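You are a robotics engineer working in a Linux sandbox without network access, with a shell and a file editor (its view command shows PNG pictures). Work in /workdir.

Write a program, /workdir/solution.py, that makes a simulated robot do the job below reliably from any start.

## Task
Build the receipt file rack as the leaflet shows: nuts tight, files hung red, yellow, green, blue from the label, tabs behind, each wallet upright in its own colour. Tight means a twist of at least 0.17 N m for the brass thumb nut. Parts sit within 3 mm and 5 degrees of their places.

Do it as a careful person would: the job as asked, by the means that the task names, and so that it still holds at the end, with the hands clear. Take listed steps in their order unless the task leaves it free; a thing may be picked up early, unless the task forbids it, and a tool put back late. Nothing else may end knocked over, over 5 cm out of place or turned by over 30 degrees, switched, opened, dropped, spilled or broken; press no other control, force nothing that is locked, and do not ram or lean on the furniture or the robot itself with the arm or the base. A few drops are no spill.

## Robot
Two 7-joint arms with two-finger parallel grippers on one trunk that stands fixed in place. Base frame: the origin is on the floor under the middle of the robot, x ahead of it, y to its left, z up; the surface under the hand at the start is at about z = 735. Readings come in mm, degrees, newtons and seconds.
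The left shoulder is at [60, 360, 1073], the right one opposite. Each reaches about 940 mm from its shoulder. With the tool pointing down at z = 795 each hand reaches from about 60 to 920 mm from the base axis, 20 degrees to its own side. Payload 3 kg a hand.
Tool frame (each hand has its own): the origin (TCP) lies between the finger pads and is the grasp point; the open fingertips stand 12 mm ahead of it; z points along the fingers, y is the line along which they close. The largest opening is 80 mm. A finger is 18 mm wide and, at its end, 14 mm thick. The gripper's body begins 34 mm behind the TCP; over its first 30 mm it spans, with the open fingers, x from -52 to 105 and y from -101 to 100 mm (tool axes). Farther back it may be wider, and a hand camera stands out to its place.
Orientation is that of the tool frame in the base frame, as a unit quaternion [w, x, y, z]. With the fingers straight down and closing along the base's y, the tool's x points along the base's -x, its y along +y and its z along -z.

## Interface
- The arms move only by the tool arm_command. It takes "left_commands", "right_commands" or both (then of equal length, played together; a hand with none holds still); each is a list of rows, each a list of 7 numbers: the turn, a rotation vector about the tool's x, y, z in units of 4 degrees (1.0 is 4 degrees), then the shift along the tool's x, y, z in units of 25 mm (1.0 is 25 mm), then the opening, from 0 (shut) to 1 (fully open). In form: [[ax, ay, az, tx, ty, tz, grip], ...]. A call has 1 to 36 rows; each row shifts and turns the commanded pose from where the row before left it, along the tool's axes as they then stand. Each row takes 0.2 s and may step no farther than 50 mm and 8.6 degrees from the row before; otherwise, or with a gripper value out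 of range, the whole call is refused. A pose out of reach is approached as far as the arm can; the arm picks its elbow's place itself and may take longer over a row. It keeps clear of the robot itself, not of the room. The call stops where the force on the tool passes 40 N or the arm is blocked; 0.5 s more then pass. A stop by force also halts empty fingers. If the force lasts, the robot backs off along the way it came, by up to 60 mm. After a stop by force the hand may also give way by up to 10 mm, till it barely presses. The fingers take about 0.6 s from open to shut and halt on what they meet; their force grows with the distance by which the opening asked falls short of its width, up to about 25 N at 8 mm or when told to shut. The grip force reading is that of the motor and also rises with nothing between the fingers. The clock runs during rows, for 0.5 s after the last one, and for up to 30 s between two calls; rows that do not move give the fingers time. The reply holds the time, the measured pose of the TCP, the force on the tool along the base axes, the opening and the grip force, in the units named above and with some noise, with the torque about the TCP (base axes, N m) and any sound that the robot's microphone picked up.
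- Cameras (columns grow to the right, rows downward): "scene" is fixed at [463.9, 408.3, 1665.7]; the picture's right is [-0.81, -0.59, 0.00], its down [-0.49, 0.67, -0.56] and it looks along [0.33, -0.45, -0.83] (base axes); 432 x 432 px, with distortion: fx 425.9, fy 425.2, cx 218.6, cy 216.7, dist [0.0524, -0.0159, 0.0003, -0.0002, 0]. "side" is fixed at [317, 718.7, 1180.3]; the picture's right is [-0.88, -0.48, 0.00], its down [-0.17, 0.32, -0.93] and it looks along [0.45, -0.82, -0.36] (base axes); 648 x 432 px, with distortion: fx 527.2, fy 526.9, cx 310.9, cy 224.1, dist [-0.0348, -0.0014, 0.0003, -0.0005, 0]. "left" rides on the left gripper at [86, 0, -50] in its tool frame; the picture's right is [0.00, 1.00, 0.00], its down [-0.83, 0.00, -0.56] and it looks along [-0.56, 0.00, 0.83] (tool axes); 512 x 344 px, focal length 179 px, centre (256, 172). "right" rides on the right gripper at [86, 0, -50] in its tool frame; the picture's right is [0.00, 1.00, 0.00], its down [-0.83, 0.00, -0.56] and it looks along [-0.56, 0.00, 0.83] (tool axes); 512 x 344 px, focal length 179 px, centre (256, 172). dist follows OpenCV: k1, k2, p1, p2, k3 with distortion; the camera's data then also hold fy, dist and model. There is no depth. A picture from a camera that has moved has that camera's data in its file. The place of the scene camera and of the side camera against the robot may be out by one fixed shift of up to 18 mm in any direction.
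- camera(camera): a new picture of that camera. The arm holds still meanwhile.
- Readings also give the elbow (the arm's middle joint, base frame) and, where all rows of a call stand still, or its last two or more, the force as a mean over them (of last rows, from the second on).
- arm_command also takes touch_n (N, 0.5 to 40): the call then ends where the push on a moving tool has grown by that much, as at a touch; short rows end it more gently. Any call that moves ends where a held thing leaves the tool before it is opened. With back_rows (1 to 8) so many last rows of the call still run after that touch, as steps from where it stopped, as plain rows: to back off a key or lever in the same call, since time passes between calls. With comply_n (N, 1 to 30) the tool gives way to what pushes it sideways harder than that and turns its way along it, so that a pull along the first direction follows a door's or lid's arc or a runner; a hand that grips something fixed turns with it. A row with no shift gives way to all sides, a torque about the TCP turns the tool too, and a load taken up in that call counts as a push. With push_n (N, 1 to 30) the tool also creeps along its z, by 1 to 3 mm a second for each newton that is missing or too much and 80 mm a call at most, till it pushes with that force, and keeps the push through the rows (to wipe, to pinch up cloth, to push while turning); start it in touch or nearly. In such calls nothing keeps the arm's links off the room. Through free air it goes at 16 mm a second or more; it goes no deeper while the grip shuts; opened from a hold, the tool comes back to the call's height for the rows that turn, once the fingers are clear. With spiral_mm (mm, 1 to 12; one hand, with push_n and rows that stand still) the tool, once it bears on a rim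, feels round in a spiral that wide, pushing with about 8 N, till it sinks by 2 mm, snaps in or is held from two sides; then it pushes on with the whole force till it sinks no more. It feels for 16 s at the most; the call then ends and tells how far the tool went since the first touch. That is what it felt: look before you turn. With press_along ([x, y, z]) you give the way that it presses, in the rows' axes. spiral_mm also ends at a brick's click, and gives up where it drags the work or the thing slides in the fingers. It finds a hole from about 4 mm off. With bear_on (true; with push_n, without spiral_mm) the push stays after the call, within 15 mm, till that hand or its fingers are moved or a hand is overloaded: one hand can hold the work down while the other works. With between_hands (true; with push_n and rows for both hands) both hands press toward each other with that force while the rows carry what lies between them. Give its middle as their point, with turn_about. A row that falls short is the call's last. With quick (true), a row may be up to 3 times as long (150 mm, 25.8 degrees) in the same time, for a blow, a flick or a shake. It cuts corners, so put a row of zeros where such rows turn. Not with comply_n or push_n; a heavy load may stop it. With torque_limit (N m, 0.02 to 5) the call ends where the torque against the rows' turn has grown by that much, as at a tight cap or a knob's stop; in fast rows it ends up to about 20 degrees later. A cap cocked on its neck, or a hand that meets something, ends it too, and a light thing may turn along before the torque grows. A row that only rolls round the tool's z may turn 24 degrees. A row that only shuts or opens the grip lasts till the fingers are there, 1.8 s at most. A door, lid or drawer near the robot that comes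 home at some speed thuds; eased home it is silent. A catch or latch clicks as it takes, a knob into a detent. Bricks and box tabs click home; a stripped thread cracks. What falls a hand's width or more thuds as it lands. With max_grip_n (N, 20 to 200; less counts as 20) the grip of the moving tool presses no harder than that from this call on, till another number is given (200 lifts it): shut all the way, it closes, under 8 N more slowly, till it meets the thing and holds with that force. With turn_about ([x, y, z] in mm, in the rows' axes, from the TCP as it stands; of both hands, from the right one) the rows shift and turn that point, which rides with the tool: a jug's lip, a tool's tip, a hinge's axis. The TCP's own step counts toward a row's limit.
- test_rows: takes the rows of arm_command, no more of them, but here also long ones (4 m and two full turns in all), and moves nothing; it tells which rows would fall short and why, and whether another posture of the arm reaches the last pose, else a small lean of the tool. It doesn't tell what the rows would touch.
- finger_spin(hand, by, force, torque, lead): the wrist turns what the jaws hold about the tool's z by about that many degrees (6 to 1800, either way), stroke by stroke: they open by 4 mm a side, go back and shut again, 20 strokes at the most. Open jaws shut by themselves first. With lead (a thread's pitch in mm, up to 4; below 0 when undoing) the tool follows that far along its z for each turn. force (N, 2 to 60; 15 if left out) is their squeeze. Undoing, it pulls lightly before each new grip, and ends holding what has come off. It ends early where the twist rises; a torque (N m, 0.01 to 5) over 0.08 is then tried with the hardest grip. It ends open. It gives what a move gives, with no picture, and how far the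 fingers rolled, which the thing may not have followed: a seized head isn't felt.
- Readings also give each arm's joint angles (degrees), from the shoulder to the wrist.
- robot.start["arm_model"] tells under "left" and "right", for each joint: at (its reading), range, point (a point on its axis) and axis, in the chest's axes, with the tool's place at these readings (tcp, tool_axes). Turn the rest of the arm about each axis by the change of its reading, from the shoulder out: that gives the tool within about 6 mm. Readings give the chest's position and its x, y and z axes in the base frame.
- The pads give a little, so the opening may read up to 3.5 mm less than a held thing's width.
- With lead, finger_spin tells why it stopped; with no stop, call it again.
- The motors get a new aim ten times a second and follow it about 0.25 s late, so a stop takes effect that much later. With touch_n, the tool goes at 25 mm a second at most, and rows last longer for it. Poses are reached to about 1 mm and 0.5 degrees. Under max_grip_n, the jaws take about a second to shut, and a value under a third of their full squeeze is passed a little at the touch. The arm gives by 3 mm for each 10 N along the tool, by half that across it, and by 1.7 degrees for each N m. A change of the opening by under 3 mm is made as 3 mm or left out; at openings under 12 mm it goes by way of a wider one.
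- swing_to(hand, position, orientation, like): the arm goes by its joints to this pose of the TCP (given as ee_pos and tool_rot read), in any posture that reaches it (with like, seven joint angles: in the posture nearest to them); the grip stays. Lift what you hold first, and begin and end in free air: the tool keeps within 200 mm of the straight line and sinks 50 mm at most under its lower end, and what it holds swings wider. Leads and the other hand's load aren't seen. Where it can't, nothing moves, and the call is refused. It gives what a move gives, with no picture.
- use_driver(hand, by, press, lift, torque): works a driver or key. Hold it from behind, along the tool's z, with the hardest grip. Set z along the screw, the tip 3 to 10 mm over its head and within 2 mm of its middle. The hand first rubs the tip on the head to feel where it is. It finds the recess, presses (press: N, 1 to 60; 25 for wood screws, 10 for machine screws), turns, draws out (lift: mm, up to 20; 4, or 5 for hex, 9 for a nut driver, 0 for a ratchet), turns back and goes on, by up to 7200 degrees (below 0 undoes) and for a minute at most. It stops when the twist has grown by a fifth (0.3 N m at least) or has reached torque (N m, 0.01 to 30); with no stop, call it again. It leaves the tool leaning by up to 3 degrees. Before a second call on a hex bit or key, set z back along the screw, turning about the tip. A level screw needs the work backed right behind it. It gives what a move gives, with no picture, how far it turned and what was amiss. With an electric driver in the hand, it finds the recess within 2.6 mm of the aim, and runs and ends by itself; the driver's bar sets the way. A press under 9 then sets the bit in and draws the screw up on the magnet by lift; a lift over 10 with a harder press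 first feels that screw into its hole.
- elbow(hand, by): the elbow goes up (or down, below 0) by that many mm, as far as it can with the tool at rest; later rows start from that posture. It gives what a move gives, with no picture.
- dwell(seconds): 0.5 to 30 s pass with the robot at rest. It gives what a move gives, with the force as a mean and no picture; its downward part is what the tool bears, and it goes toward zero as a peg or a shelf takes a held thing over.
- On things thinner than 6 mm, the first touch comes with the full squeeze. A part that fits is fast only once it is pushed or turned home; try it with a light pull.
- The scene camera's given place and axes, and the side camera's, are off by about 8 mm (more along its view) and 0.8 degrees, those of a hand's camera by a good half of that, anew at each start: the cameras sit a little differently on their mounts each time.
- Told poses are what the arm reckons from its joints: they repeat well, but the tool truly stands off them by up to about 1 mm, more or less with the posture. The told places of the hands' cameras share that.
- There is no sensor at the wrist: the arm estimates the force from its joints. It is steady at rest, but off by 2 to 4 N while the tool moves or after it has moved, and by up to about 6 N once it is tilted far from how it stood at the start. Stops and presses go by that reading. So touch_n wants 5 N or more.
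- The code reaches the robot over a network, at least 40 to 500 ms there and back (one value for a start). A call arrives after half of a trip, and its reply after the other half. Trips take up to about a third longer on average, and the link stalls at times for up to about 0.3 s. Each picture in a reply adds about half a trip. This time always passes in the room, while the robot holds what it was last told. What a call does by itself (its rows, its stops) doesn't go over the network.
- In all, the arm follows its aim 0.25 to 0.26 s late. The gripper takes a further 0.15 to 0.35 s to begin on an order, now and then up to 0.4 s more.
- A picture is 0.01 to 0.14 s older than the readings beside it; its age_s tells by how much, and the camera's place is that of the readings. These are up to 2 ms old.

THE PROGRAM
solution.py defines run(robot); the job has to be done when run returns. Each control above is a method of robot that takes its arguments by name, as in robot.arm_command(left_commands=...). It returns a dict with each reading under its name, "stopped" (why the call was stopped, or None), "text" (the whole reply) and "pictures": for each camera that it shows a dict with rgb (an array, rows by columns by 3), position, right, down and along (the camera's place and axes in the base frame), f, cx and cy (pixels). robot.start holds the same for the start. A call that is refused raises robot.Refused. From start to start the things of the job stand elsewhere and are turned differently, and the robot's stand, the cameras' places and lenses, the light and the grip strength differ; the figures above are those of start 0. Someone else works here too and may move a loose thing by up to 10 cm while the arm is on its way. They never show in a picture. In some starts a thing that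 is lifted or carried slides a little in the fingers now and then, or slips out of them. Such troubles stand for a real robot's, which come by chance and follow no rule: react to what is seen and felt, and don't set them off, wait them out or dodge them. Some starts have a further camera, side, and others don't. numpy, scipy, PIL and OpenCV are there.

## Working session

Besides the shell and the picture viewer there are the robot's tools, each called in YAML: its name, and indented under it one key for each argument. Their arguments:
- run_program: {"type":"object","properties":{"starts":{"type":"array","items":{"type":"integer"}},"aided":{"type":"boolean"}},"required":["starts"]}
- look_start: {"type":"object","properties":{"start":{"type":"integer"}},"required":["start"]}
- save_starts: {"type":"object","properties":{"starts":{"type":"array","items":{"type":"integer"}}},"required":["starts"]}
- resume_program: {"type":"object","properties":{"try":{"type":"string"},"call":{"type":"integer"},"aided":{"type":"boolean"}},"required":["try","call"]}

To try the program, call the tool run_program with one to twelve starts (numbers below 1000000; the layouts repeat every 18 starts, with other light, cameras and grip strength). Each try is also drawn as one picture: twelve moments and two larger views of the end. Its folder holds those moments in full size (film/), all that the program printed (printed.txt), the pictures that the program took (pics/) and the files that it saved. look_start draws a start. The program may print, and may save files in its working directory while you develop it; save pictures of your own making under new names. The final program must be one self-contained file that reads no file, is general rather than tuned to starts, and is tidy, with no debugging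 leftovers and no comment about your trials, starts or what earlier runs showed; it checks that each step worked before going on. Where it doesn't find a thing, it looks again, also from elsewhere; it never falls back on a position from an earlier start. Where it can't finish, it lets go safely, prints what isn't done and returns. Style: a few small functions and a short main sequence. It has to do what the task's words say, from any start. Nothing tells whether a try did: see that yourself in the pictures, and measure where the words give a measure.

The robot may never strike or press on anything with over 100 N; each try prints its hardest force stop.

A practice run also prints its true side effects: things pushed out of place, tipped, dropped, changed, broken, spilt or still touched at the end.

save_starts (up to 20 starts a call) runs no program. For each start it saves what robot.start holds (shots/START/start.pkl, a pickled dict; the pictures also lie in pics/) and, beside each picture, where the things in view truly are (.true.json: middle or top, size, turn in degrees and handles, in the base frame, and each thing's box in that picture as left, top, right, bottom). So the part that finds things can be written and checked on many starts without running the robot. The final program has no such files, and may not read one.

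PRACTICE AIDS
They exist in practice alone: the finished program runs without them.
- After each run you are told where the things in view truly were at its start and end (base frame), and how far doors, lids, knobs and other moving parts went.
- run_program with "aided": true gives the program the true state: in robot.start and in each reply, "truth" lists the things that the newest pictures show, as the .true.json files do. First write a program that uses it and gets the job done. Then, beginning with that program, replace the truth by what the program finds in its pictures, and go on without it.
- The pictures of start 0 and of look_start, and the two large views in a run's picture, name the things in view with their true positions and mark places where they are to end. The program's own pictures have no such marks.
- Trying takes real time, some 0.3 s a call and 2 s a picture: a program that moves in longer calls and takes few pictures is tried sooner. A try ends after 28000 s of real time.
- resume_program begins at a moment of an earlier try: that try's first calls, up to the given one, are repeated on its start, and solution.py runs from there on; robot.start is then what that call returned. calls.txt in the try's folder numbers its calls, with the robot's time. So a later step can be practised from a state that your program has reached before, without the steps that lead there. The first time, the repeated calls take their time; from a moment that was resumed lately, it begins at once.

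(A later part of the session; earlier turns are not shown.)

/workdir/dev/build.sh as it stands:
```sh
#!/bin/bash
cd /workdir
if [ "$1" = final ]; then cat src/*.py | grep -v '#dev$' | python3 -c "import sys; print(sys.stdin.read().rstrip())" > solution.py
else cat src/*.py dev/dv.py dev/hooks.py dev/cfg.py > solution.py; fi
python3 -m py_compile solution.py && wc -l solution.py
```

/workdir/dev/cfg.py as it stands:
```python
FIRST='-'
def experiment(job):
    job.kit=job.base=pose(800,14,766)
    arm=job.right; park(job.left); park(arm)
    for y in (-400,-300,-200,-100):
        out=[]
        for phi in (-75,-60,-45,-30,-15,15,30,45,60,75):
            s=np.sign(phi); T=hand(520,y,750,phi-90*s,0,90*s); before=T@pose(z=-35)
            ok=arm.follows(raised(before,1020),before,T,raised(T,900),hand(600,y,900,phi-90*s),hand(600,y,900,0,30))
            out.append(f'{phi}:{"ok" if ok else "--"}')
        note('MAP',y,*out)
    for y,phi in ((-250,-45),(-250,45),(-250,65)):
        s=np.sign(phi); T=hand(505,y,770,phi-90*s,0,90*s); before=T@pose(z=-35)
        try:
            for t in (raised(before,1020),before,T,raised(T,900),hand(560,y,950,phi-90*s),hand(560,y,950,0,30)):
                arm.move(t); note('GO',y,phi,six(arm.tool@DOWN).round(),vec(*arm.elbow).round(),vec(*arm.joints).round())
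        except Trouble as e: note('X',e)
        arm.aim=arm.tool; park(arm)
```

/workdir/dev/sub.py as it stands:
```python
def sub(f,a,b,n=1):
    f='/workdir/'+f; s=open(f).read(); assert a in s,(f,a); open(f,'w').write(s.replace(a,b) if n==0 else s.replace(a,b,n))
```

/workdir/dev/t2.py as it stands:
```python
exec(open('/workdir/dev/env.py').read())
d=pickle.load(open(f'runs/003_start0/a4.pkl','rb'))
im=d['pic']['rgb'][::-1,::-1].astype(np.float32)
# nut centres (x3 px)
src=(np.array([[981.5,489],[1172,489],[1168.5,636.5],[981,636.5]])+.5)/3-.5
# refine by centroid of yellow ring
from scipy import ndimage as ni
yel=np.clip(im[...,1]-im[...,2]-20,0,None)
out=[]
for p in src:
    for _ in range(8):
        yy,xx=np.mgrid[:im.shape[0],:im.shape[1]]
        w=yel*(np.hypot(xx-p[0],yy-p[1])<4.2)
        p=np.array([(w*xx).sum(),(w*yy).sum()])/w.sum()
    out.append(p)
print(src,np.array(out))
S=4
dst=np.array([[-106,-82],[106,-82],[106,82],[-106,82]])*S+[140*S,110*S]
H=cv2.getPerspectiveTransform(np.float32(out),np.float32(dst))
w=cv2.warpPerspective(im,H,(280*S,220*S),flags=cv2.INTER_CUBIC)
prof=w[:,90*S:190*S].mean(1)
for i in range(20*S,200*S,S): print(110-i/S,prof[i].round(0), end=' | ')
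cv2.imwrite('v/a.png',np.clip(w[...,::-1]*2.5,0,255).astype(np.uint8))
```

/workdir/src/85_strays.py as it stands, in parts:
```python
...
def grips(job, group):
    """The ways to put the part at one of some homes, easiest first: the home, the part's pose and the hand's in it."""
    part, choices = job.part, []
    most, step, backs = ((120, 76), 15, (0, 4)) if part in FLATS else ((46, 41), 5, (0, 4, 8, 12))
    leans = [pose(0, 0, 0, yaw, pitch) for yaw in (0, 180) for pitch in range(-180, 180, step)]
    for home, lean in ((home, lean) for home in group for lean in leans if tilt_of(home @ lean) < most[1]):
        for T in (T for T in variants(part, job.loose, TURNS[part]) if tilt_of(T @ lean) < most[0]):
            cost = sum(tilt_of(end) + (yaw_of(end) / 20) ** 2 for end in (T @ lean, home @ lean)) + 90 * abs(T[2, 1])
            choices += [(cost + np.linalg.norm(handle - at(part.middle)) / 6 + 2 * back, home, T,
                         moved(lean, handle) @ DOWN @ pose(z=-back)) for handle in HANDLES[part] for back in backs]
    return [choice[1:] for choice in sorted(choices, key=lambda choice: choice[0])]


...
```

```bash
cd /workdir; cat dev/fake.py; cat /tmp/t2.py; cat dev/sum.sh; cat dev/s.sh; cat tools_truth.py | head -40
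```

```text
exec(open('/workdir/dev/env.py').read())
import time,warnings; warnings.simplefilter('ignore')
class FR:
    Refused=RuntimeError; last={'time_s':0}
    start=pickle.load(open('/workdir/shots/0/start.pkl','rb'))
def _send(self,rows,**o):
    self.tool=self.aim; return False
Arm.send=_send; Arm.follows=lambda s,*t:True; Arm.swing=lambda s,T:setattr(s,"aim",T); Job.elbow_room=lambda j,a:999
def _shut(self,t,g): self.holding,self.load,self.width=t,inv(g),t
Arm.shut=_shut
ROW=('green','red','blue','yellow')
def fake(yb=14,nposts=0,rails=0,part=POST):
    job=Job(FR()); job.kit=pose(800,yb,766); job.base=pose(772,yb,766)
    if part in FLATS or part is NUT: nposts,rails=4,2
    if part is RAIL: nposts=4
    job.stock=[*((POST, job.kit @ pose(x, -182, 130)) for x in (-80, -25, 30, 85)[nposts+(part is POST):]),*((RAIL, job.kit @ pose(x, 0, -8, 90)) for x in (-190, -143)[rails+(part is RAIL):])]
    job.stock+=[(FILES[c],job.kit@pose(-5,207+66*i,103)) for i,c in enumerate(ROW)]
    job.stock+=[(WALLETS[c],job.kit@pose(10,-245-52*i,114)) for i,c in enumerate(ROW)]
    job.fitted=[(WEIGHT,pose(30,0,14,90))]*(part is not WEIGHT)+[(POST,pose(*s+(0,0,136))) for s in (FAR_LEFT,NEAR_LEFT,NEAR_RIGHT,FAR_RIGHT)[:nposts]]+[(RAIL,pose(0,y,142)) for y in (-106,106)[:rails]]
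    job.part=part; job.origin=job.kit
    if part in FLATS:
        for p in FLATS:
            job.origin=issue(job,p)
            if p is part: break
            job.fitted.append((p,hung(PLACES[p.colour]) if p in FILES.values() else pose(PLACES[p.colour],0,WALLET_TOP,90)))
    for a in (job.left,job.right): a.aim=a.tool=hand(480,a.side*350,1040)
    return job
def mid(job,x,y,level,*turn): return resting(job.part,pose(x,job.kit[1,3]+y,level),*turn)
def go(job,T,n=7):
    if not isinstance(T,np.ndarray): T=mid(job,*T)
    job.loose=T; t0=time.time(); print('--',job.part.name,(six(T@job.part.middle)-np.r_[0,job.kit[1,3],0,0,0,0]).round(),len(job.fitted),'yb',job.kit[1,3])
    for _ in range(n):
        for a in (job.left,job.right): a.aim=a.tool=hand(480,a.side*350,1040)
        job.loose=min(variants(job.part,job.loose,TURNS[job.part]),key=lambda T:angle(T,job.origin))
        if ready(job): print('   ready',round(time.time()-t0,1)); return
        try:
            if job.part is POST and on_bench(job): erect_post(job,job.right); print('   erect'); job.loose=moved(job.loose,(0,0,8))
            elif transfer(job):
                job.loose=moved(job.loose,(0,0,8))
                if job.part is NUT:
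                    t=tilt_of(job.loose); job.loose=resting(NUT,job.kit@HANDOVER@pose(z=-14),0,0 if t<60 else 90 if t<150 else 180)
            else:
                slide(job); m=middle_of(job)
                if m[0]<660 and tilt_of(job.loose)>60 and job.part is not NUT: job.loose=moved(job.loose,(0,0,744-apply(job.loose,job.part.bulk)[...,2].min()))
        except Trouble as e: print('   X',e,round(time.time()-t0,1)); return
    print('   X loops')
def note(*a):
    if a[0]=='transfer': print('   T',a[1],a[2].round(),a[3].round(),a[4].round(),round(a[5]))
    if a[0]=='slide': print('   S',a[1],a[2].round(),a[3].round())
exec(open('/workdir/dev/fake.py').read())
for x,y,l,yaw,p in ((640,300,744,0,180),(620,200,744,70,90),(640,63,744,0,0),(720,30,766,40,90),(830,150,744,0,180),(760,-80,766,0,180),(560,250,735,0,180)):
    go(fake(14,part=NUT),(x,y,l,yaw,p,0))
go(fake(14,part=WEIGHT),(700,-40,766,30,0,0))
go(fake(14,part=RAIL),(740,0,766,70,0,0))
go(fake(14,part=RAIL),(630,0,752,50,0,0))
#!/bin/bash
# summary of all runs of a batch: dev/sum.sh 036
cd /workdir
for d in runs/$1*; do echo "### $d  $(grep -c checkpoint $d/log.txt) ck; $(grep checkpoint $d/log.txt | tail -1 | sed 's/.*call/call/')"; grep "${4:-LOST\|FAILED\|^\[[0-9]*\] \(the\|checking\|drawing\|finding\|withdrawing\) .*: \|passed its limit\|blocked\|leant\|hunted\|transfer [lr]}" $d/log.txt | sed 's/  */ /g' | cut -c1-${2:-150} | head -${3:-12}; done
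#!/bin/bash
# dev/s.sh 037_start18 from to
awk -v a=$2 -v b=$3 '{n=substr($1,2)+0; if(n>=a&&n<=b) print}' /workdir/runs/$1/log.txt | cut -c1-${4:-180}
import json,glob,pickle,numpy as np
def truth(s):
    T={}
    for f in glob.glob(f'shots/{s}/pics/*.true.json'):
        for t in json.load(open(f))['things']:
            T[(t['name'],tuple(t['centre']))]=t
    return [T[k] for k in sorted(T)]
if __name__=='__main__':
  for s in range(18):
    d=pickle.load(open(f'shots/{s}/start.pkl','rb'))
    print('---',s,[k for k in ('scene','side') if k in d['pictures']], d['left_ee_pos'],d['right_ee_pos'],d['chest position'], d['pictures']['scene']['position'])
    out={}
    for t in truth(s):
        out.setdefault(t['name'],[]).append((tuple(int(c) for c in t['centre']),t['yaw'])+((t['size'],) if s<3 or 'gran' in t['name'] else ()))
    for k,v in out.items(): print('  ',k,*v)
```

```bash
cd /workdir; python3 - <<'E'
import sys; sys.path.insert(0,'dev')
from sub import sub
sub('src/85_strays.py',"((46, 41), 5, (0, 4, 8, 12))","((46, 46), 5, (0, 4, 8, 12))")
E
echo "LAST=None" > dev/cfg.py; dev/build.sh dev; timeout 500 python3 /tmp/t2.py
```

```text
1837 solution.py
-- nut [640. 300. 749. 180.  -0. 180.] 7 yb 14.0
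   T left [635. 314. 760.   0.  25.   0.] [605.  14. 760.   0.  25.   0.] [  5.   0. -16.] 860
   T left [610.   9. 760. -90. -25.  -0.] [602.  14. 764.   0.  43.   0.] [ -5.   0. -16.] 835
   T right [601.  14. 762. 180. -45.   0.] [602.  14. 761.   0.  45.   0.] [-8.  0.  3.] 784
   ready 3.5
-- nut [620. 200. 754.  70.  90.   0.] 7 yb 14.0
   S left [617. 215. 777.   0.  -0.   0.] [  -0. -183.    0.]
   T left [ 619.   28.  762. -110.  -20.   -0.] [604.  14. 762.   0.  45.   0.] [-8.  0. -2.] 912
   ready 6.6
-- nut [640.  63. 753.   0.  -0.   0.] 7 yb 14.0
   T right [639.  77. 766.  15.   5.   0.] [609.  14. 766.   0.   5.   0.] [-1.  0.  8.] 891
   ready 0.4
-- nut [720.  30. 776.  40.  90.   0.] 7 yb 14.0
   T right [718.  42. 784.  40.  20.   0.] [604.  14. 762. 180. -45.   0.] [-8.  0. -2.] 912
   ready 0.6
-- nut [830. 150. 749. 180.  -0. 180.] 7 yb 14.0
   X the nut lies where the hands cannot get at it 4.5
-- nut [760. -80. 771. 180.  -0. 180.] 7 yb 14.0
   X the nut lies where the hands cannot get at it 16.4
-- nut [560. 250. 740. 180.  -0. 180.] 7 yb 14.0
   T left [ 556.  261.  751. -150.  -25.   -0.] [602.  14. 764.   0.  43.   0.] [ -5.   0. -16.] 901
   T right [601.  14. 762. 180. -45.   0.] [602.  14. 761.   0.  45.   0.] [-8.  0.  3.] 784
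   ready 0.9
-- weight [700. -40. 781.  30.  -0.   0.] 0 yb 14.0
   T right [700. -26. 790.  30.  -0.   0.] [ 635. -256.  768.    0.   -0.    0.] [ 0.  0. -6.] 943
   ready 0.1
-- rail [740.   0. 769.  70.  -0.   0.] 5 yb 14.0
   T right [740.  14. 780.  70.  -0.   0.] [610.  14. 766.  90.  -0.   0.] [0. 0. 8.] 941
   ready 0.2
-- rail [630.   0. 755.  50.  -0.   0.] 5 yb 14.0
   T right [611.  -9. 766.  50.  -0.   0.] [610. -16. 766.  90.  -0.   0.] [-30.   0.   8.] 891
   ready 0.1
```

run_program:
  starts: [63,64,65,66,67,70,71,72,75,80]
  aided: true

```text
start 63: the program ran to its end; ended at 1135 s after 652 calls; force stops 0; side effects: none; picture: runs/049_start63/film.png
truly, at the start (base frame, mm): granite weight middle [634.0, -324.0, 759.0], turned 3.0 degrees; square post middle [720.0, -168.0, 826.0], turned -90.0 degrees; square post middle [775.0, -168.0, 826.0], turned -90.0 degrees; square post middle [830.0, -168.0, 826.0], turned -90.0 degrees; square post middle [885.0, -168.0, 826.0], turned -90.0 degrees; file rail middle [610.0, 14.0, 755.0], turned -90.0 degrees; file rail middle [657.0, 14.0, 755.0], turned -90.0 degrees; red receipt file middle [795.0, 287.0, 817.0], turned 0.0 degrees; red paper wallet middle [810.0, -283.0, 812.0], turned 0.0 degrees; yellow receipt file middle [795.0, 419.0, 817.0], turned 0.0 degrees; yellow paper wallet middle [810.0, -387.0, 812.0], turned 0.0 degrees; green receipt file middle [795.0, 221.0, 817.0], turned 0.0 degrees; green paper wallet middle [810.0, -231.0, 812.0], turned 0.0 degrees; blue receipt file middle [795.0, 353.0, 817.0], turned 0.0 degrees; blue paper wallet middle [810.0, -335.0, 812.0], turned 0.0 degrees; brass thumb nut middle [618.0, 398.0, 751.0], turned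 65.0 degrees
truly, at the end (base frame, mm): granite weight middle [801.0, 12.0, 765.0], turned 90.0 degrees; square post middle [854.0, 118.0, 832.0], turned -92.0 degrees; square post middle [689.0, 118.0, 832.0], turned -93.0 degrees; square post middle [689.0, -94.0, 832.0], turned -90.0 degrees; square post middle [854.0, -91.0, 832.0], turned -90.0 degrees; file rail middle [772.0, -91.0, 905.0], turned -178.0 degrees; file rail middle [772.0, 118.0, 905.0], turned 1.0 degrees; red receipt file middle [795.0, 287.0, 817.0], turned 0.0 degrees; red paper wallet middle [810.0, -283.0, 812.0], turned 0.0 degrees; yellow receipt file middle [795.0, 419.0, 817.0], turned 0.0 degrees; yellow paper wallet middle [810.0, -387.0, 812.0], turned 0.0 degrees; green receipt file middle [795.0, 221.0, 817.0], turned 0.0 degrees; green paper wallet middle [810.0, -231.0, 812.0], turned 0.0 degrees; blue receipt file middle [795.0, 353.0, 817.0], turned 0.0 degrees; blue paper wallet middle [810.0, -335.0, 812.0], turned 0.0 degrees; brass thumb nut middle [848.0, -145.0, 755.0], turned -106.0 degrees
the far right nut: the nut slipped out of the fingers
the far right nut: the nut is not on its stud
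the far right nut: the nut is not on its stud
the far right nut: the nut lies where the hands cannot get at it
the far right nut: the nut lies where the hands cannot get at it
the far right nut: the nut lies where the hands cannot get at it
the far right nut: the right arm cannot reach that far
the far right nut: no place is free to look from
the far right nut: the right arm cannot reach that far
NOT DONE the far right nut

start 64: the program ran to its end; ended at 920 s after 447 calls; force stops 0; side effects: none; picture: runs/049_start64/film.png
truly, at the start (base frame, mm): granite weight middle [644.0, -322.0, 759.0], turned 55.0 degrees; square post middle [720.0, -168.0, 826.0], turned -90.0 degrees; square post middle [775.0, -168.0, 826.0], turned -90.0 degrees; square post middle [830.0, -168.0, 826.0], turned -90.0 degrees; square post middle [885.0, -168.0, 826.0], turned -90.0 degrees; file rail middle [610.0, 14.0, 755.0], turned -90.0 degrees; file rail middle [657.0, 14.0, 755.0], turned -90.0 degrees; red receipt file middle [795.0, 287.0, 817.0], turned 0.0 degrees; red paper wallet middle [810.0, -283.0, 812.0], turned 0.0 degrees; yellow receipt file middle [795.0, 419.0, 817.0], turned 0.0 degrees; yellow paper wallet middle [810.0, -387.0, 812.0], turned 0.0 degrees; green receipt file middle [795.0, 221.0, 817.0], turned 0.0 degrees; green paper wallet middle [810.0, -231.0, 812.0], turned 0.0 degrees; blue receipt file middle [795.0, 353.0, 817.0], turned 0.0 degrees; blue paper wallet middle [810.0, -335.0, 812.0], turned 0.0 degrees; brass thumb nut middle [630.0, 379.0, 751.0], turned -90.0 degrees
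truly, at the end (base frame, mm): granite weight middle [802.0, 14.0, 765.0], turned 90.0 degrees; square post middle [854.0, 119.0, 832.0], turned -92.0 degrees; square post middle [690.0, 119.0, 832.0], turned -92.0 degrees; square post middle [690.0, -93.0, 832.0], turned -90.0 degrees; square post middle [854.0, -93.0, 832.0], turned -90.0 degrees; file rail middle [773.0, -92.0, 905.0], turned -180.0 degrees; file rail middle [772.0, 118.0, 905.0], turned 1.0 degrees; red receipt file middle [795.0, 287.0, 817.0], turned 0.0 degrees; red paper wallet middle [810.0, -283.0, 812.0], turned 0.0 degrees; yellow receipt file middle [795.0, 419.0, 817.0], turned 0.0 degrees; yellow paper wallet middle [810.0, -387.0, 812.0], turned 0.0 degrees; green receipt file middle [795.0, 221.0, 817.0], turned 0.0 degrees; green paper wallet middle [810.0, -231.0, 812.0], turned 0.0 degrees; blue receipt file middle [795.0, 353.0, 817.0], turned 0.0 degrees; blue paper wallet middle [810.0, -335.0, 812.0], turned 0.0 degrees; brass thumb nut middle [630.0, 379.0, 751.0], turned -90.0 degrees
the near left nut: the nut is not on its stud
the near left nut: the left arm cannot reach that far
the near left nut: the left arm cannot reach that far
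the near left nut: the left arm cannot reach that far
the near left nut: the left arm cannot reach that far
the near left nut: the left arm cannot reach that far
the near left nut: the left arm cannot reach that far
the near left nut: the left arm cannot reach that far
the near left nut: the left arm cannot reach that far
NOT DONE the near left nut
taking the hands away: the left arm cannot reach that far
taking the hands away: the left arm cannot reach that far
taking the hands away: the left arm cannot reach that far
taking the hands away: the left arm cannot reach that far

start 65: the program ran to its end; ended at 1642 s after 928 calls; force stops 0; side effects: none; picture: runs/049_start65/film.png
truly, at the start (base frame, mm): granite weight middle [638.0, -258.0, 759.0], turned -114.0 degrees; square post middle [720.0, -168.0, 826.0], turned -90.0 degrees; square post middle [775.0, -168.0, 826.0], turned -90.0 degrees; square post middle [830.0, -168.0, 826.0], turned -90.0 degrees; square post middle [885.0, -168.0, 826.0], turned -90.0 degrees; file rail middle [610.0, 14.0, 755.0], turned -90.0 degrees; file rail middle [657.0, 14.0, 755.0], turned -90.0 degrees; red receipt file middle [795.0, 287.0, 817.0], turned 0.0 degrees; red paper wallet middle [810.0, -283.0, 812.0], turned 0.0 degrees; yellow receipt file middle [795.0, 419.0, 817.0], turned 0.0 degrees; yellow paper wallet middle [810.0, -387.0, 812.0], turned 0.0 degrees; green receipt file middle [795.0, 221.0, 817.0], turned 0.0 degrees; green paper wallet middle [810.0, -231.0, 812.0], turned 0.0 degrees; blue receipt file middle [795.0, 353.0, 817.0], turned 0.0 degrees; blue paper wallet middle [810.0, -335.0, 812.0], turned 0.0 degrees; brass thumb nut middle [630.0, 379.0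, 751.0], turned -90.0 degrees
truly, at the end (base frame, mm): granite weight middle [802.0, 11.0, 765.0], turned -90.0 degrees; square post middle [854.0, 117.0, 832.0], turned -92.0 degrees; square post middle [691.0, 118.0, 832.0], turned -93.0 degrees; square post middle [689.0, -94.0, 832.0], turned -93.0 degrees; square post middle [854.0, -95.0, 832.0], turned -92.0 degrees; file rail middle [772.0, -95.0, 905.0], turned -180.0 degrees; file rail middle [773.0, 117.0, 905.0], turned 1.0 degrees; red receipt file middle [720.0, 11.0, 863.0], turned -90.0 degrees; red paper wallet middle [720.0, 11.0, 862.0], turned 90.0 degrees; yellow receipt file middle [755.0, 11.0, 863.0], turned -90.0 degrees; yellow paper wallet middle [756.0, 11.0, 862.0], turned 90.0 degrees; green receipt file middle [790.0, 9.0, 863.0], turned -90.0 degrees; green paper wallet middle [790.0, 8.0, 862.0], turned 90.0 degrees; blue receipt file middle [824.0, 10.0, 863.0], turned -90.0 degrees; blue paper wallet middle [823.0, 9.0, 862.0], turned 90.0 degrees; brass thumb nut middle [691.0, 118.0, 915.0], turned -93.0 degrees
the far left nut: the nut lies where the fingers have no room
the far left nut: the nut lies where the fingers have no room

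start 66: the program ran to its end; ended at 1803 s after 833 calls; force stops 0; side effects: none; picture: runs/049_start66/film.png
truly, at the start (base frame, mm): granite weight middle [640.0, -326.0, 759.0], turned -90.0 degrees; square post middle [720.0, -218.0, 826.0], turned -90.0 degrees; square post middle [775.0, -218.0, 826.0], turned -90.0 degrees; square post middle [830.0, -218.0, 826.0], turned -90.0 degrees; square post middle [885.0, -218.0, 826.0], turned -90.0 degrees; file rail middle [610.0, -36.0, 755.0], turned -90.0 degrees; file rail middle [657.0, -36.0, 755.0], turned -90.0 degrees; red receipt file middle [795.0, 237.0, 817.0], turned 0.0 degrees; red paper wallet middle [810.0, -333.0, 812.0], turned 0.0 degrees; yellow receipt file middle [795.0, 369.0, 817.0], turned 0.0 degrees; yellow paper wallet middle [810.0, -437.0, 812.0], turned 0.0 degrees; green receipt file middle [795.0, 171.0, 817.0], turned 0.0 degrees; green paper wallet middle [810.0, -281.0, 812.0], turned 0.0 degrees; blue receipt file middle [795.0, 303.0, 817.0], turned 0.0 degrees; blue paper wallet middle [810.0, -385.0, 812.0], turned 0.0 degrees; brass thumb nut middle [630.0, 329.0, 751.0], turned -90.0 degrees
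truly, at the end (base frame, mm): granite weight middle [802.0, -38.0, 765.0], turned 89.0 degrees; square post middle [855.0, 68.0, 832.0], turned -93.0 degrees; square post middle [692.0, 69.0, 832.0], turned -93.0 degrees; square post middle [690.0, -143.0, 832.0], turned -93.0 degrees; square post middle [854.0, -144.0, 832.0], turned -93.0 degrees; file rail middle [771.0, -144.0, 905.0], turned -180.0 degrees; file rail middle [774.0, 68.0, 905.0], turned 0.0 degrees; red receipt file middle [722.0, -39.0, 863.0], turned -91.0 degrees; red paper wallet middle [723.0, -39.0, 862.0], turned 90.0 degrees; yellow receipt file middle [757.0, -37.0, 863.0], turned -90.0 degrees; yellow paper wallet middle [757.0, -38.0, 862.0], turned 90.0 degrees; green receipt file middle [791.0, -37.0, 863.0], turned -90.0 degrees; green paper wallet middle [792.0, -38.0, 862.0], turned 89.0 degrees; blue receipt file middle [824.0, -39.0, 863.0], turned -90.0 degrees; blue paper wallet middle [826.0, -39.0, 862.0], turned 89.0 degrees; brass thumb nut middle [854.0, -144.0, 915.0], turned -56.0 degrees

start 67: the program ran to its end; ended at 1521 s after 820 calls; force stops 0; side effects: none; picture: runs/049_start67/film.png
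truly, at the start (base frame, mm): granite weight middle [615.0, -300.0, 759.0], turned -134.0 degrees; square post middle [720.0, -218.0, 826.0], turned -90.0 degrees; square post middle [775.0, -218.0, 826.0], turned -90.0 degrees; square post middle [830.0, -218.0, 826.0], turned -90.0 degrees; square post middle [885.0, -218.0, 826.0], turned -90.0 degrees; file rail middle [610.0, -36.0, 755.0], turned -90.0 degrees; file rail middle [657.0, -36.0, 755.0], turned -90.0 degrees; red receipt file middle [795.0, 237.0, 817.0], turned 0.0 degrees; red paper wallet middle [810.0, -333.0, 812.0], turned 0.0 degrees; yellow receipt file middle [795.0, 369.0, 817.0], turned 0.0 degrees; yellow paper wallet middle [810.0, -437.0, 812.0], turned 0.0 degrees; green receipt file middle [795.0, 171.0, 817.0], turned 0.0 degrees; green paper wallet middle [810.0, -281.0, 812.0], turned 0.0 degrees; blue receipt file middle [795.0, 303.0, 817.0], turned 0.0 degrees; blue paper wallet middle [810.0, -385.0, 812.0], turned 0.0 degrees; brass thumb nut middle [630.0, 329.0, 751.0], turned -90.0 degrees
truly, at the end (base frame, mm): granite weight middle [802.0, -37.0, 765.0], turned -90.0 degrees; square post middle [856.0, 68.0, 832.0], turned -92.0 degrees; square post middle [691.0, 69.0, 832.0], turned -93.0 degrees; square post middle [689.0, -143.0, 832.0], turned -94.0 degrees; square post middle [853.0, -144.0, 832.0], turned -93.0 degrees; file rail middle [771.0, -144.0, 905.0], turned 180.0 degrees; file rail middle [774.0, 69.0, 905.0], turned 0.0 degrees; red receipt file middle [721.0, -36.0, 863.0], turned -90.0 degrees; red paper wallet middle [721.0, -38.0, 862.0], turned 89.0 degrees; yellow receipt file middle [755.0, -37.0, 863.0], turned -90.0 degrees; yellow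 paper wallet middle [755.0, -38.0, 862.0], turned 90.0 degrees; green receipt file middle [789.0, -37.0, 863.0], turned -90.0 degrees; green paper wallet middle [790.0, -38.0, 862.0], turned 90.0 degrees; blue receipt file middle [822.0, -38.0, 863.0], turned -90.0 degrees; blue paper wallet middle [824.0, -39.0, 862.0], turned 89.0 degrees; brass thumb nut middle [689.0, -143.0, 915.0], turned -51.0 degrees

start 70: the program ran to its end; ended at 1378 s after 753 calls; force stops 0; side effects: none; picture: runs/049_start70/film.png
truly, at the start (base frame, mm): granite weight middle [613.0, -387.0, 759.0], turned -24.0 degrees; square post middle [720.0, -218.0, 826.0], turned -90.0 degrees; square post middle [775.0, -218.0, 826.0], turned -90.0 degrees; square post middle [830.0, -218.0, 826.0], turned -90.0 degrees; square post middle [885.0, -218.0, 826.0], turned -90.0 degrees; file rail middle [610.0, -36.0, 755.0], turned -90.0 degrees; file rail middle [657.0, -36.0, 755.0], turned -90.0 degrees; red receipt file middle [795.0, 237.0, 817.0], turned 0.0 degrees; red paper wallet middle [810.0, -333.0, 812.0], turned 0.0 degrees; yellow receipt file middle [795.0, 369.0, 817.0], turned 0.0 degrees; yellow paper wallet middle [810.0, -437.0, 812.0], turned 0.0 degrees; green receipt file middle [795.0, 171.0, 817.0], turned 0.0 degrees; green paper wallet middle [810.0, -281.0, 812.0], turned 0.0 degrees; blue receipt file middle [795.0, 303.0, 817.0], turned 0.0 degrees; blue paper wallet middle [810.0, -385.0, 812.0], turned 0.0 degrees; brass thumb nut middle [630.0, 329.0, 751.0], turned -90.0 degrees
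truly, at the end (base frame, mm): granite weight middle [802.0, -37.0, 765.0], turned 90.0 degrees; square post middle [855.0, 68.0, 832.0], turned -92.0 degrees; square post middle [691.0, 69.0, 832.0], turned -93.0 degrees; square post middle [690.0, -143.0, 832.0], turned -90.0 degrees; square post middle [854.0, -144.0, 832.0], turned -92.0 degrees; file rail middle [773.0, -142.0, 905.0], turned 180.0 degrees; file rail middle [773.0, 68.0, 905.0], turned 0.0 degrees; red receipt file middle [795.0, 237.0, 817.0], turned 0.0 degrees; red paper wallet middle [810.0, -333.0, 812.0], turned 0.0 degrees; yellow receipt file middle [795.0, 369.0, 817.0], turned 0.0 degrees; yellow paper wallet middle [810.0, -437.0, 812.0], turned 0.0 degrees; green receipt file middle [795.0, 171.0, 817.0], turned 0.0 degrees; green paper wallet middle [810.0, -281.0, 812.0], turned 0.0 degrees; blue receipt file middle [795.0, 303.0, 817.0], turned 0.0 degrees; blue paper wallet middle [810.0, -385.0, 812.0], turned 0.0 degrees; brass thumb nut middle [630.0, 329.0, 751.0], turned -90.0 degrees
the near left nut: the nut lies where the fingers have no room
the far right nut: the nut is not on its stud
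the far right nut: the nut lies where the hands cannot get at it
the far right nut: the nut lies where the hands cannot get at it
the far right nut: the nut is nowhere in sight
the far right nut: the nut lies where the hands cannot get at it
the far right nut: the nut lies where the hands cannot get at it
the far right nut: the nut lies where the hands cannot get at it
the far right nut: the nut lies where the hands cannot get at it
the far right nut: the nut is nowhere in sight
NOT DONE the far right nut

start 71: the program ran to its end; ended at 1455 s after 740 calls; force stops 0; side effects: none; picture: runs/049_start71/film.png
truly, at the start (base frame, mm): granite weight middle [626.0, -394.0, 759.0], turned 60.0 degrees; square post middle [720.0, -218.0, 826.0], turned -90.0 degrees; square post middle [775.0, -218.0, 826.0], turned -90.0 degrees; square post middle [830.0, -218.0, 826.0], turned -90.0 degrees; square post middle [885.0, -218.0, 826.0], turned -90.0 degrees; file rail middle [610.0, -36.0, 755.0], turned -90.0 degrees; file rail middle [657.0, -36.0, 755.0], turned -90.0 degrees; red receipt file middle [795.0, 237.0, 817.0], turned 0.0 degrees; red paper wallet middle [810.0, -333.0, 812.0], turned 0.0 degrees; yellow receipt file middle [795.0, 369.0, 817.0], turned 0.0 degrees; yellow paper wallet middle [810.0, -437.0, 812.0], turned 0.0 degrees; green receipt file middle [795.0, 171.0, 817.0], turned 0.0 degrees; green paper wallet middle [810.0, -281.0, 812.0], turned 0.0 degrees; blue receipt file middle [795.0, 303.0, 817.0], turned 0.0 degrees; blue paper wallet middle [810.0, -385.0, 812.0], turned 0.0 degrees; brass thumb nut middle [610.0, 324.0, 751.0], turned -97.0 degrees
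truly, at the end (base frame, mm): granite weight middle [802.0, -38.0, 765.0], turned 90.0 degrees; square post middle [854.0, 69.0, 832.0], turned -93.0 degrees; square post middle [690.0, 69.0, 832.0], turned -93.0 degrees; square post middle [690.0, -143.0, 832.0], turned -90.0 degrees; square post middle [854.0, -143.0, 832.0], turned -93.0 degrees; file rail middle [772.0, -142.0, 905.0], turned -180.0 degrees; file rail middle [772.0, 69.0, 905.0], turned 1.0 degrees; red receipt file middle [795.0, 237.0, 817.0], turned 0.0 degrees; red paper wallet middle [810.0, -333.0, 812.0], turned 0.0 degrees; yellow receipt file middle [795.0, 369.0, 817.0], turned 0.0 degrees; yellow paper wallet middle [810.0, -437.0, 812.0], turned 0.0 degrees; green receipt file middle [795.0, 171.0, 817.0], turned 0.0 degrees; green paper wallet middle [810.0, -281.0, 812.0], turned 0.0 degrees; blue receipt file middle [795.0, 303.0, 817.0], turned 0.0 degrees; blue paper wallet middle [810.0, -385.0, 812.0], turned 0.0 degrees; brass thumb nut middle [690.0, 69.0, 915.0], turned 150.0 degrees
the far right nut: the nut is not in sight
the near right nut: the nut lies where the fingers have no room
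the near right nut: the nut lies where the hands cannot get at it
the near right nut: the nut lies where the hands cannot get at it
the near right nut: the nut lies where the hands cannot get at it
the near right nut: the nut lies where the hands cannot get at it
the near right nut: the nut lies where the hands cannot get at it
the near right nut: the nut lies where the hands cannot get at it
the near right nut: the nut is nowhere in sight
the near right nut: the nut lies where the hands cannot get at it
NOT DONE the near right nut

start 72: the program ran to its end; ended at 1752 s after 894 calls; force stops 0; side effects: none; picture: runs/049_start72/film.png
truly, at the start (base frame, mm): granite weight middle [614.0, -413.0, 759.0], turned -114.0 degrees; square post middle [720.0, -268.0, 826.0], turned -90.0 degrees; square post middle [775.0, -268.0, 826.0], turned -90.0 degrees; square post middle [830.0, -268.0, 826.0], turned -90.0 degrees; square post middle [885.0, -268.0, 826.0], turned -90.0 degrees; file rail middle [610.0, -86.0, 755.0], turned -90.0 degrees; file rail middle [657.0, -86.0, 755.0], turned -90.0 degrees; red receipt file middle [795.0, 187.0, 817.0], turned 0.0 degrees; red paper wallet middle [810.0, -383.0, 812.0], turned 0.0 degrees; yellow receipt file middle [795.0, 319.0, 817.0], turned 0.0 degrees; yellow paper wallet middle [810.0, -487.0, 812.0], turned 0.0 degrees; green receipt file middle [795.0, 121.0, 817.0], turned 0.0 degrees; green paper wallet middle [810.0, -331.0, 812.0], turned 0.0 degrees; blue receipt file middle [795.0, 253.0, 817.0], turned 0.0 degrees; blue paper wallet middle [810.0, -435.0, 812.0], turned 0.0 degrees; brass thumb nut middle [630.0, 279.0, 751.0], turned -90.0 degrees
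truly, at the end (base frame, mm): granite weight middle [803.0, -88.0, 765.0], turned -90.0 degrees; square post middle [854.0, 18.0, 832.0], turned -92.0 degrees; square post middle [690.0, 18.0, 832.0], turned -93.0 degrees; square post middle [690.0, -194.0, 832.0], turned -93.0 degrees; square post middle [854.0, -194.0, 832.0], turned -92.0 degrees; file rail middle [771.0, -194.0, 905.0], turned -179.0 degrees; file rail middle [774.0, 18.0, 905.0], turned 1.0 degrees; red receipt file middle [721.0, -89.0, 863.0], turned -90.0 degrees; red paper wallet middle [721.0, -90.0, 862.0], turned 90.0 degrees; yellow receipt file middle [756.0, -89.0, 863.0], turned -91.0 degrees; yellow paper wallet middle [756.0, -91.0, 862.0], turned 89.0 degrees; green receipt file middle [790.0, -87.0, 863.0], turned -90.0 degrees; green paper wallet middle [791.0, -89.0, 862.0], turned 90.0 degrees; blue receipt file middle [825.0, -88.0, 863.0], turned -90.0 degrees; blue paper wallet middle [825.0, -89.0, 862.0], turned 90.0 degrees; brass thumb nut middle [854.0, -194.0, 915.0], turned -27.0 degrees
the far right nut: the nut lies where the fingers have no room
the near right nut: the nut lies where the fingers have no room

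start 75: the program ran to its end; ended at 1605 s after 909 calls; force stops 0; side effects: none; picture: runs/049_start75/film.png
truly, at the start (base frame, mm): granite weight middle [672.0, -371.0, 759.0], turned -108.0 degrees; square post middle [720.0, -168.0, 826.0], turned -90.0 degrees; square post middle [775.0, -168.0, 826.0], turned -90.0 degrees; square post middle [830.0, -168.0, 826.0], turned -90.0 degrees; square post middle [885.0, -168.0, 826.0], turned -90.0 degrees; file rail middle [610.0, 14.0, 755.0], turned -90.0 degrees; file rail middle [657.0, 14.0, 755.0], turned -90.0 degrees; red receipt file middle [795.0, 287.0, 817.0], turned 0.0 degrees; red paper wallet middle [810.0, -283.0, 812.0], turned 0.0 degrees; yellow receipt file middle [795.0, 419.0, 817.0], turned 0.0 degrees; yellow paper wallet middle [810.0, -387.0, 812.0], turned 0.0 degrees; green receipt file middle [795.0, 221.0, 817.0], turned 0.0 degrees; green paper wallet middle [810.0, -231.0, 812.0], turned 0.0 degrees; blue receipt file middle [795.0, 353.0, 817.0], turned 0.0 degrees; blue paper wallet middle [810.0, -335.0, 812.0], turned 0.0 degrees; brass thumb nut middle [630.0, 379.0, 751.0], turned -90.0 degrees
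truly, at the end (base frame, mm): granite weight middle [802.0, 11.0, 765.0], turned -90.0 degrees; square post middle [854.0, 118.0, 832.0], turned -92.0 degrees; square post middle [690.0, 118.0, 832.0], turned -92.0 degrees; square post middle [689.0, -94.0, 832.0], turned -92.0 degrees; square post middle [854.0, -94.0, 832.0], turned -92.0 degrees; file rail middle [772.0, -94.0, 905.0], turned -179.0 degrees; file rail middle [773.0, 117.0, 905.0], turned 0.0 degrees; red receipt file middle [717.0, 15.0, 866.0], turned -91.0 degrees; red paper wallet middle [721.0, 15.0, 864.0], turned 90.0 degrees; yellow receipt file middle [754.0, 10.0, 863.0], turned -90.0 degrees; yellow paper wallet middle [755.0, 10.0, 862.0], turned 90.0 degrees; green receipt file middle [788.0, 10.0, 863.0], turned -90.0 degrees; green paper wallet middle [789.0, 9.0, 862.0], turned 89.0 degrees; blue receipt file middle [822.0, 11.0, 863.0], turned -90.0 degrees; blue paper wallet middle [823.0, 10.0, 862.0], turned 90.0 degrees; brass thumb nut middle [854.0, -94.0, 915.0], turned -53.0 degrees
the far right nut: the nut is not in sight
the red wallet: a wallet does not go into its file

start 80: the program ran to its end; ended at 1504 s after 844 calls; force stops 0; side effects: none; picture: runs/049_start80/film.png
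truly, at the start (base frame, mm): granite weight middle [623.0, -286.0, 759.0], turned -12.0 degrees; square post middle [720.0, -118.0, 826.0], turned -90.0 degrees; square post middle [775.0, -118.0, 826.0], turned -90.0 degrees; square post middle [830.0, -118.0, 826.0], turned -90.0 degrees; square post middle [885.0, -118.0, 826.0], turned -90.0 degrees; file rail middle [610.0, 64.0, 755.0], turned -90.0 degrees; file rail middle [657.0, 64.0, 755.0], turned -90.0 degrees; red receipt file middle [795.0, 337.0, 817.0], turned 0.0 degrees; red paper wallet middle [810.0, -233.0, 812.0], turned 0.0 degrees; yellow receipt file middle [795.0, 469.0, 817.0], turned 0.0 degrees; yellow paper wallet middle [810.0, -337.0, 812.0], turned 0.0 degrees; green receipt file middle [795.0, 271.0, 817.0], turned 0.0 degrees; green paper wallet middle [810.0, -181.0, 812.0], turned 0.0 degrees; blue receipt file middle [795.0, 403.0, 817.0], turned 0.0 degrees; blue paper wallet middle [810.0, -285.0, 812.0], turned 0.0 degrees; brass thumb nut middle [630.0, 429.0, 751.0], turned -90.0 degrees
truly, at the end (base frame, mm): granite weight middle [803.0, 62.0, 765.0], turned 90.0 degrees; square post middle [854.0, 168.0, 832.0], turned -92.0 degrees; square post middle [691.0, 168.0, 832.0], turned -93.0 degrees; square post middle [690.0, -44.0, 832.0], turned -93.0 degrees; square post middle [854.0, -44.0, 832.0], turned -92.0 degrees; file rail middle [772.0, -44.0, 905.0], turned -179.0 degrees; file rail middle [773.0, 168.0, 905.0], turned 1.0 degrees; red receipt file middle [722.0, 62.0, 863.0], turned -90.0 degrees; red paper wallet middle [723.0, 59.0, 862.0], turned 90.0 degrees; yellow receipt file middle [756.0, 61.0, 863.0], turned -90.0 degrees; yellow paper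 wallet middle [756.0, 61.0, 862.0], turned 90.0 degrees; green receipt file middle [790.0, 61.0, 863.0], turned -90.0 degrees; green paper wallet middle [791.0, 59.0, 862.0], turned 90.0 degrees; blue receipt file middle [825.0, 62.0, 863.0], turned -90.0 degrees; blue paper wallet middle [824.0, 60.0, 862.0], turned 90.0 degrees; brass thumb nut middle [854.0, -44.0, 915.0], turned -58.0 degrees
```

```bash
cd /workdir; dev/sum.sh 049 170 14
```

```text
### runs/049_start63  14 ck; call 652 t 1135.0
[430] LOST nut [607.61 -93.56 809.34 0.22 -0.04 -0.05] 0.0 after 2.7 [ -0.8 -108. 52.2]
[430] the far right nut: the nut slipped out of the fingers
[453] hunted nut [607.42 -57.79 758.78 5.73 0.27 -0.02] 0.27
[456] transfer right [607.38 -57.79 766.78 5.73 0.27 -0.02] [608.6 13.98 766. 0.03 -0. 0. ] [0. 0. 8.] 788.78
[481] hunted nut [608.37 13.28 758.77 -3.36 2.25 -0.62] 2.33
[505] the far right nut: the nut is not on its stud
[523] the far right nut: the nut is not on its stud
[546] hunted nut [ 840.13 -142.84 754.74 72.24 74.91 -90.64] 90.17
[548] the far right nut: the nut lies where the hands cannot get at it
[570] hunted nut [ 839.72 -142.98 755.38 74.02 75.24 -89.67] 89.92
[572] the far right nut: the nut lies where the hands cannot get at it
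[595] hunted nut [ 840.19 -142.54 755.14 64.85 60.44 -87.79] 88.91
[597] the far right nut: the nut lies where the hands cannot get at it
[618] hunted nut [ 839.68 -143.08 755.49 72.52 74.75 -89.21] 89.79
### runs/049_start64  13 ck; call 447 t 919.9
[380] the near left nut: the nut is not on its stud
[403] hunted nut [640.04 220.81 747.82 -61.78 0.95 178.38] 178.12
[406] transfer left [632.77 219.45 762.19 14.29 38.67 -1.71] [ 604.69 14.6 765.74 -180. -28. 0. ] [ -7.71 0. -14.19] 912.19
[416] the near left nut: the left arm cannot reach that far
[419] the near left nut: the left arm cannot reach that far
[422] the near left nut: the left arm cannot reach that far
[425] the near left nut: the left arm cannot reach that far
[428] the near left nut: the left arm cannot reach that far
[431] the near left nut: the left arm cannot reach that far
[434] the near left nut: the left arm cannot reach that far
[437] the near left nut: the left arm cannot reach that far
### runs/049_start65  24 ck; call 928 t 1642.1
[292] the far left nut: the nut lies where the fingers have no room
[315] hunted nut [630.26 263.19 758.4 -1.39 -0.2 0.8 ] 0.82
[322] the far left nut: the nut lies where the fingers have no room
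[345] hunted nut [650.09 216.37 758.81 -1.7 -0.54 -0.07] 0.55
[348] transfer left [647.83 216.44 762.1 -1.65 34.46 -0.09] [608.09 14.28 761.28 0.05 35. -0. ] [-2.29 0. 3.28] 911.28
[377] hunted nut [611.18 14.44 758.35 -2.13 4.64 -0.77] 4.7
### runs/049_start66  24 ck; call 833 t 1802.4
### runs/049_start67  24 ck; call 820 t 1521.2
### runs/049_start70  14 ck; call 753 t 1377.5
[348] the near left nut: the nut lies where the fingers have no room
[371] hunted nut [647.6 143.36 747.3 71.67 -0.99 178.66] 178.33
[374] transfer right [640.48 144.11 762. -2.39 36.03 -1.61] [603.93 -36.81 765.21 179.89 -33. 0. ] [ -6.88 0. -14.83] 912.0
[403] hunted nut [601.59 -38.6 755.5 -66.66 89.29 65.55] 89.71
[406] transfer left [600.96 -38.65 761.16 -1.75 44.7 0.91] [612.86 -36.83 763.9 -0.11 -20. -0. ] [5.66 0. 0.66] 861.16
[433] hunted nut [615.42 -39.07 758.59 7.38 0.97 -0.03] 0.97
[567] the far right nut: the nut is not on its stud
[590] hunted nut [901.2 -62.03 754.46 21.34 42.4 -64.4 ] 71.39
[592] the far right nut: the nut lies where the hands cannot get at it
[614] hunted nut [905.26 -65.88 756.94 6.47 0.79 -0.11] 0.8
[616] the far right nut: the nut lies where the hands cannot get at it
[638] the far right nut: the nut is nowhere in sight
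[662] hunted nut [904.16 -65.85 758.33 -7.22 -0.15 0.54] 0.56
[664] the far right nut: the nut lies where the hands cannot get at it
### runs/049_start71  15 ck; call 740 t 1455.3
[428] the far right nut: the nut is not in sight
[451] hunted nut [614.55 149.63 747.34 108.79 -1.01 179.23] 178.73
[455] transfer left [ 607.26 145.08 760.75 -145.02 -45.47 1.67] [605.8 -35.43 766.19 0.02 23. -0. ] [ -8.49 0. -13.49] 910.75
[482] hunted nut [622.54 -33.56 759.07 -3.38 0.98 0.51] 1.11
[559] the near right nut: the nut lies where the fingers have no room
[582] hunted nut [ 671.19 159.54 747.43 -172.07 -1.44 -179.89] 178.56
[584] the near right nut: the nut lies where the hands cannot get at it
[605] hunted nut [ 671.16 159.69 747.3 -17.23 -0.09 -179.4 ] 179.4
[607] the near right nut: the nut lies where the hands cannot get at it
[628] hunted nut [670.81 159.59 747.66 82.05 -0.89 178.97] 178.63
[630] the near right nut: the nut lies where the hands cannot get at it
[651] hunted nut [ 670.99 159.34 747.77 -166.81 -0.81 -179.91] 179.18
[653] the near right nut: the nut lies where the hands cannot get at it
[674] hunted nut [670.96 158.95 747.45 87.23 -0.82 179.17] 178.83
### runs/049_start72  24 ck; call 894 t 1752.1
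[419] the far right nut: the nut lies where the fingers have no room
[442] hunted nut [630.5 279.88 757.92 -2.28 -0.89 -0.66] 1.11
[534] the near right nut: the nut lies where the fingers have no room
[557] hunted nut [645.77 237.94 747.48 59.72 -0.33 179.35] 179.27
[560] transfer left [640.59 238.13 763.32 0.01 25.4 -0.67] [605.5 -85.33 759.88 -0. 25. 0. ] [ 5.07 0. -15.88] 859.88
[588] hunted nut [610.2 -86.26 758.52 -2.08 0.74 0.63] 0.97
### runs/049_start75  24 ck; call 909 t 1605.0
[434] the far right nut: the nut is not in sight
[457] hunted nut [ 640.65 307.66 748.04 144.86 0.88 -179.7 ] 179.08
[460] transfer left [635.84 308.04 763.99 -5.22 24.09 0.2 ] [603.97 15.36 759.88 -0.07 25. -0. ] [ 5.07 0. -15.88] 859.88
[487] hunted nut [608.58 14.99 758.81 -4.36 1.15 0.33] 1.2
[822] the red wallet: a wallet does not go into its file
### runs/049_start80  24 ck; call 844 t 1504.3
```

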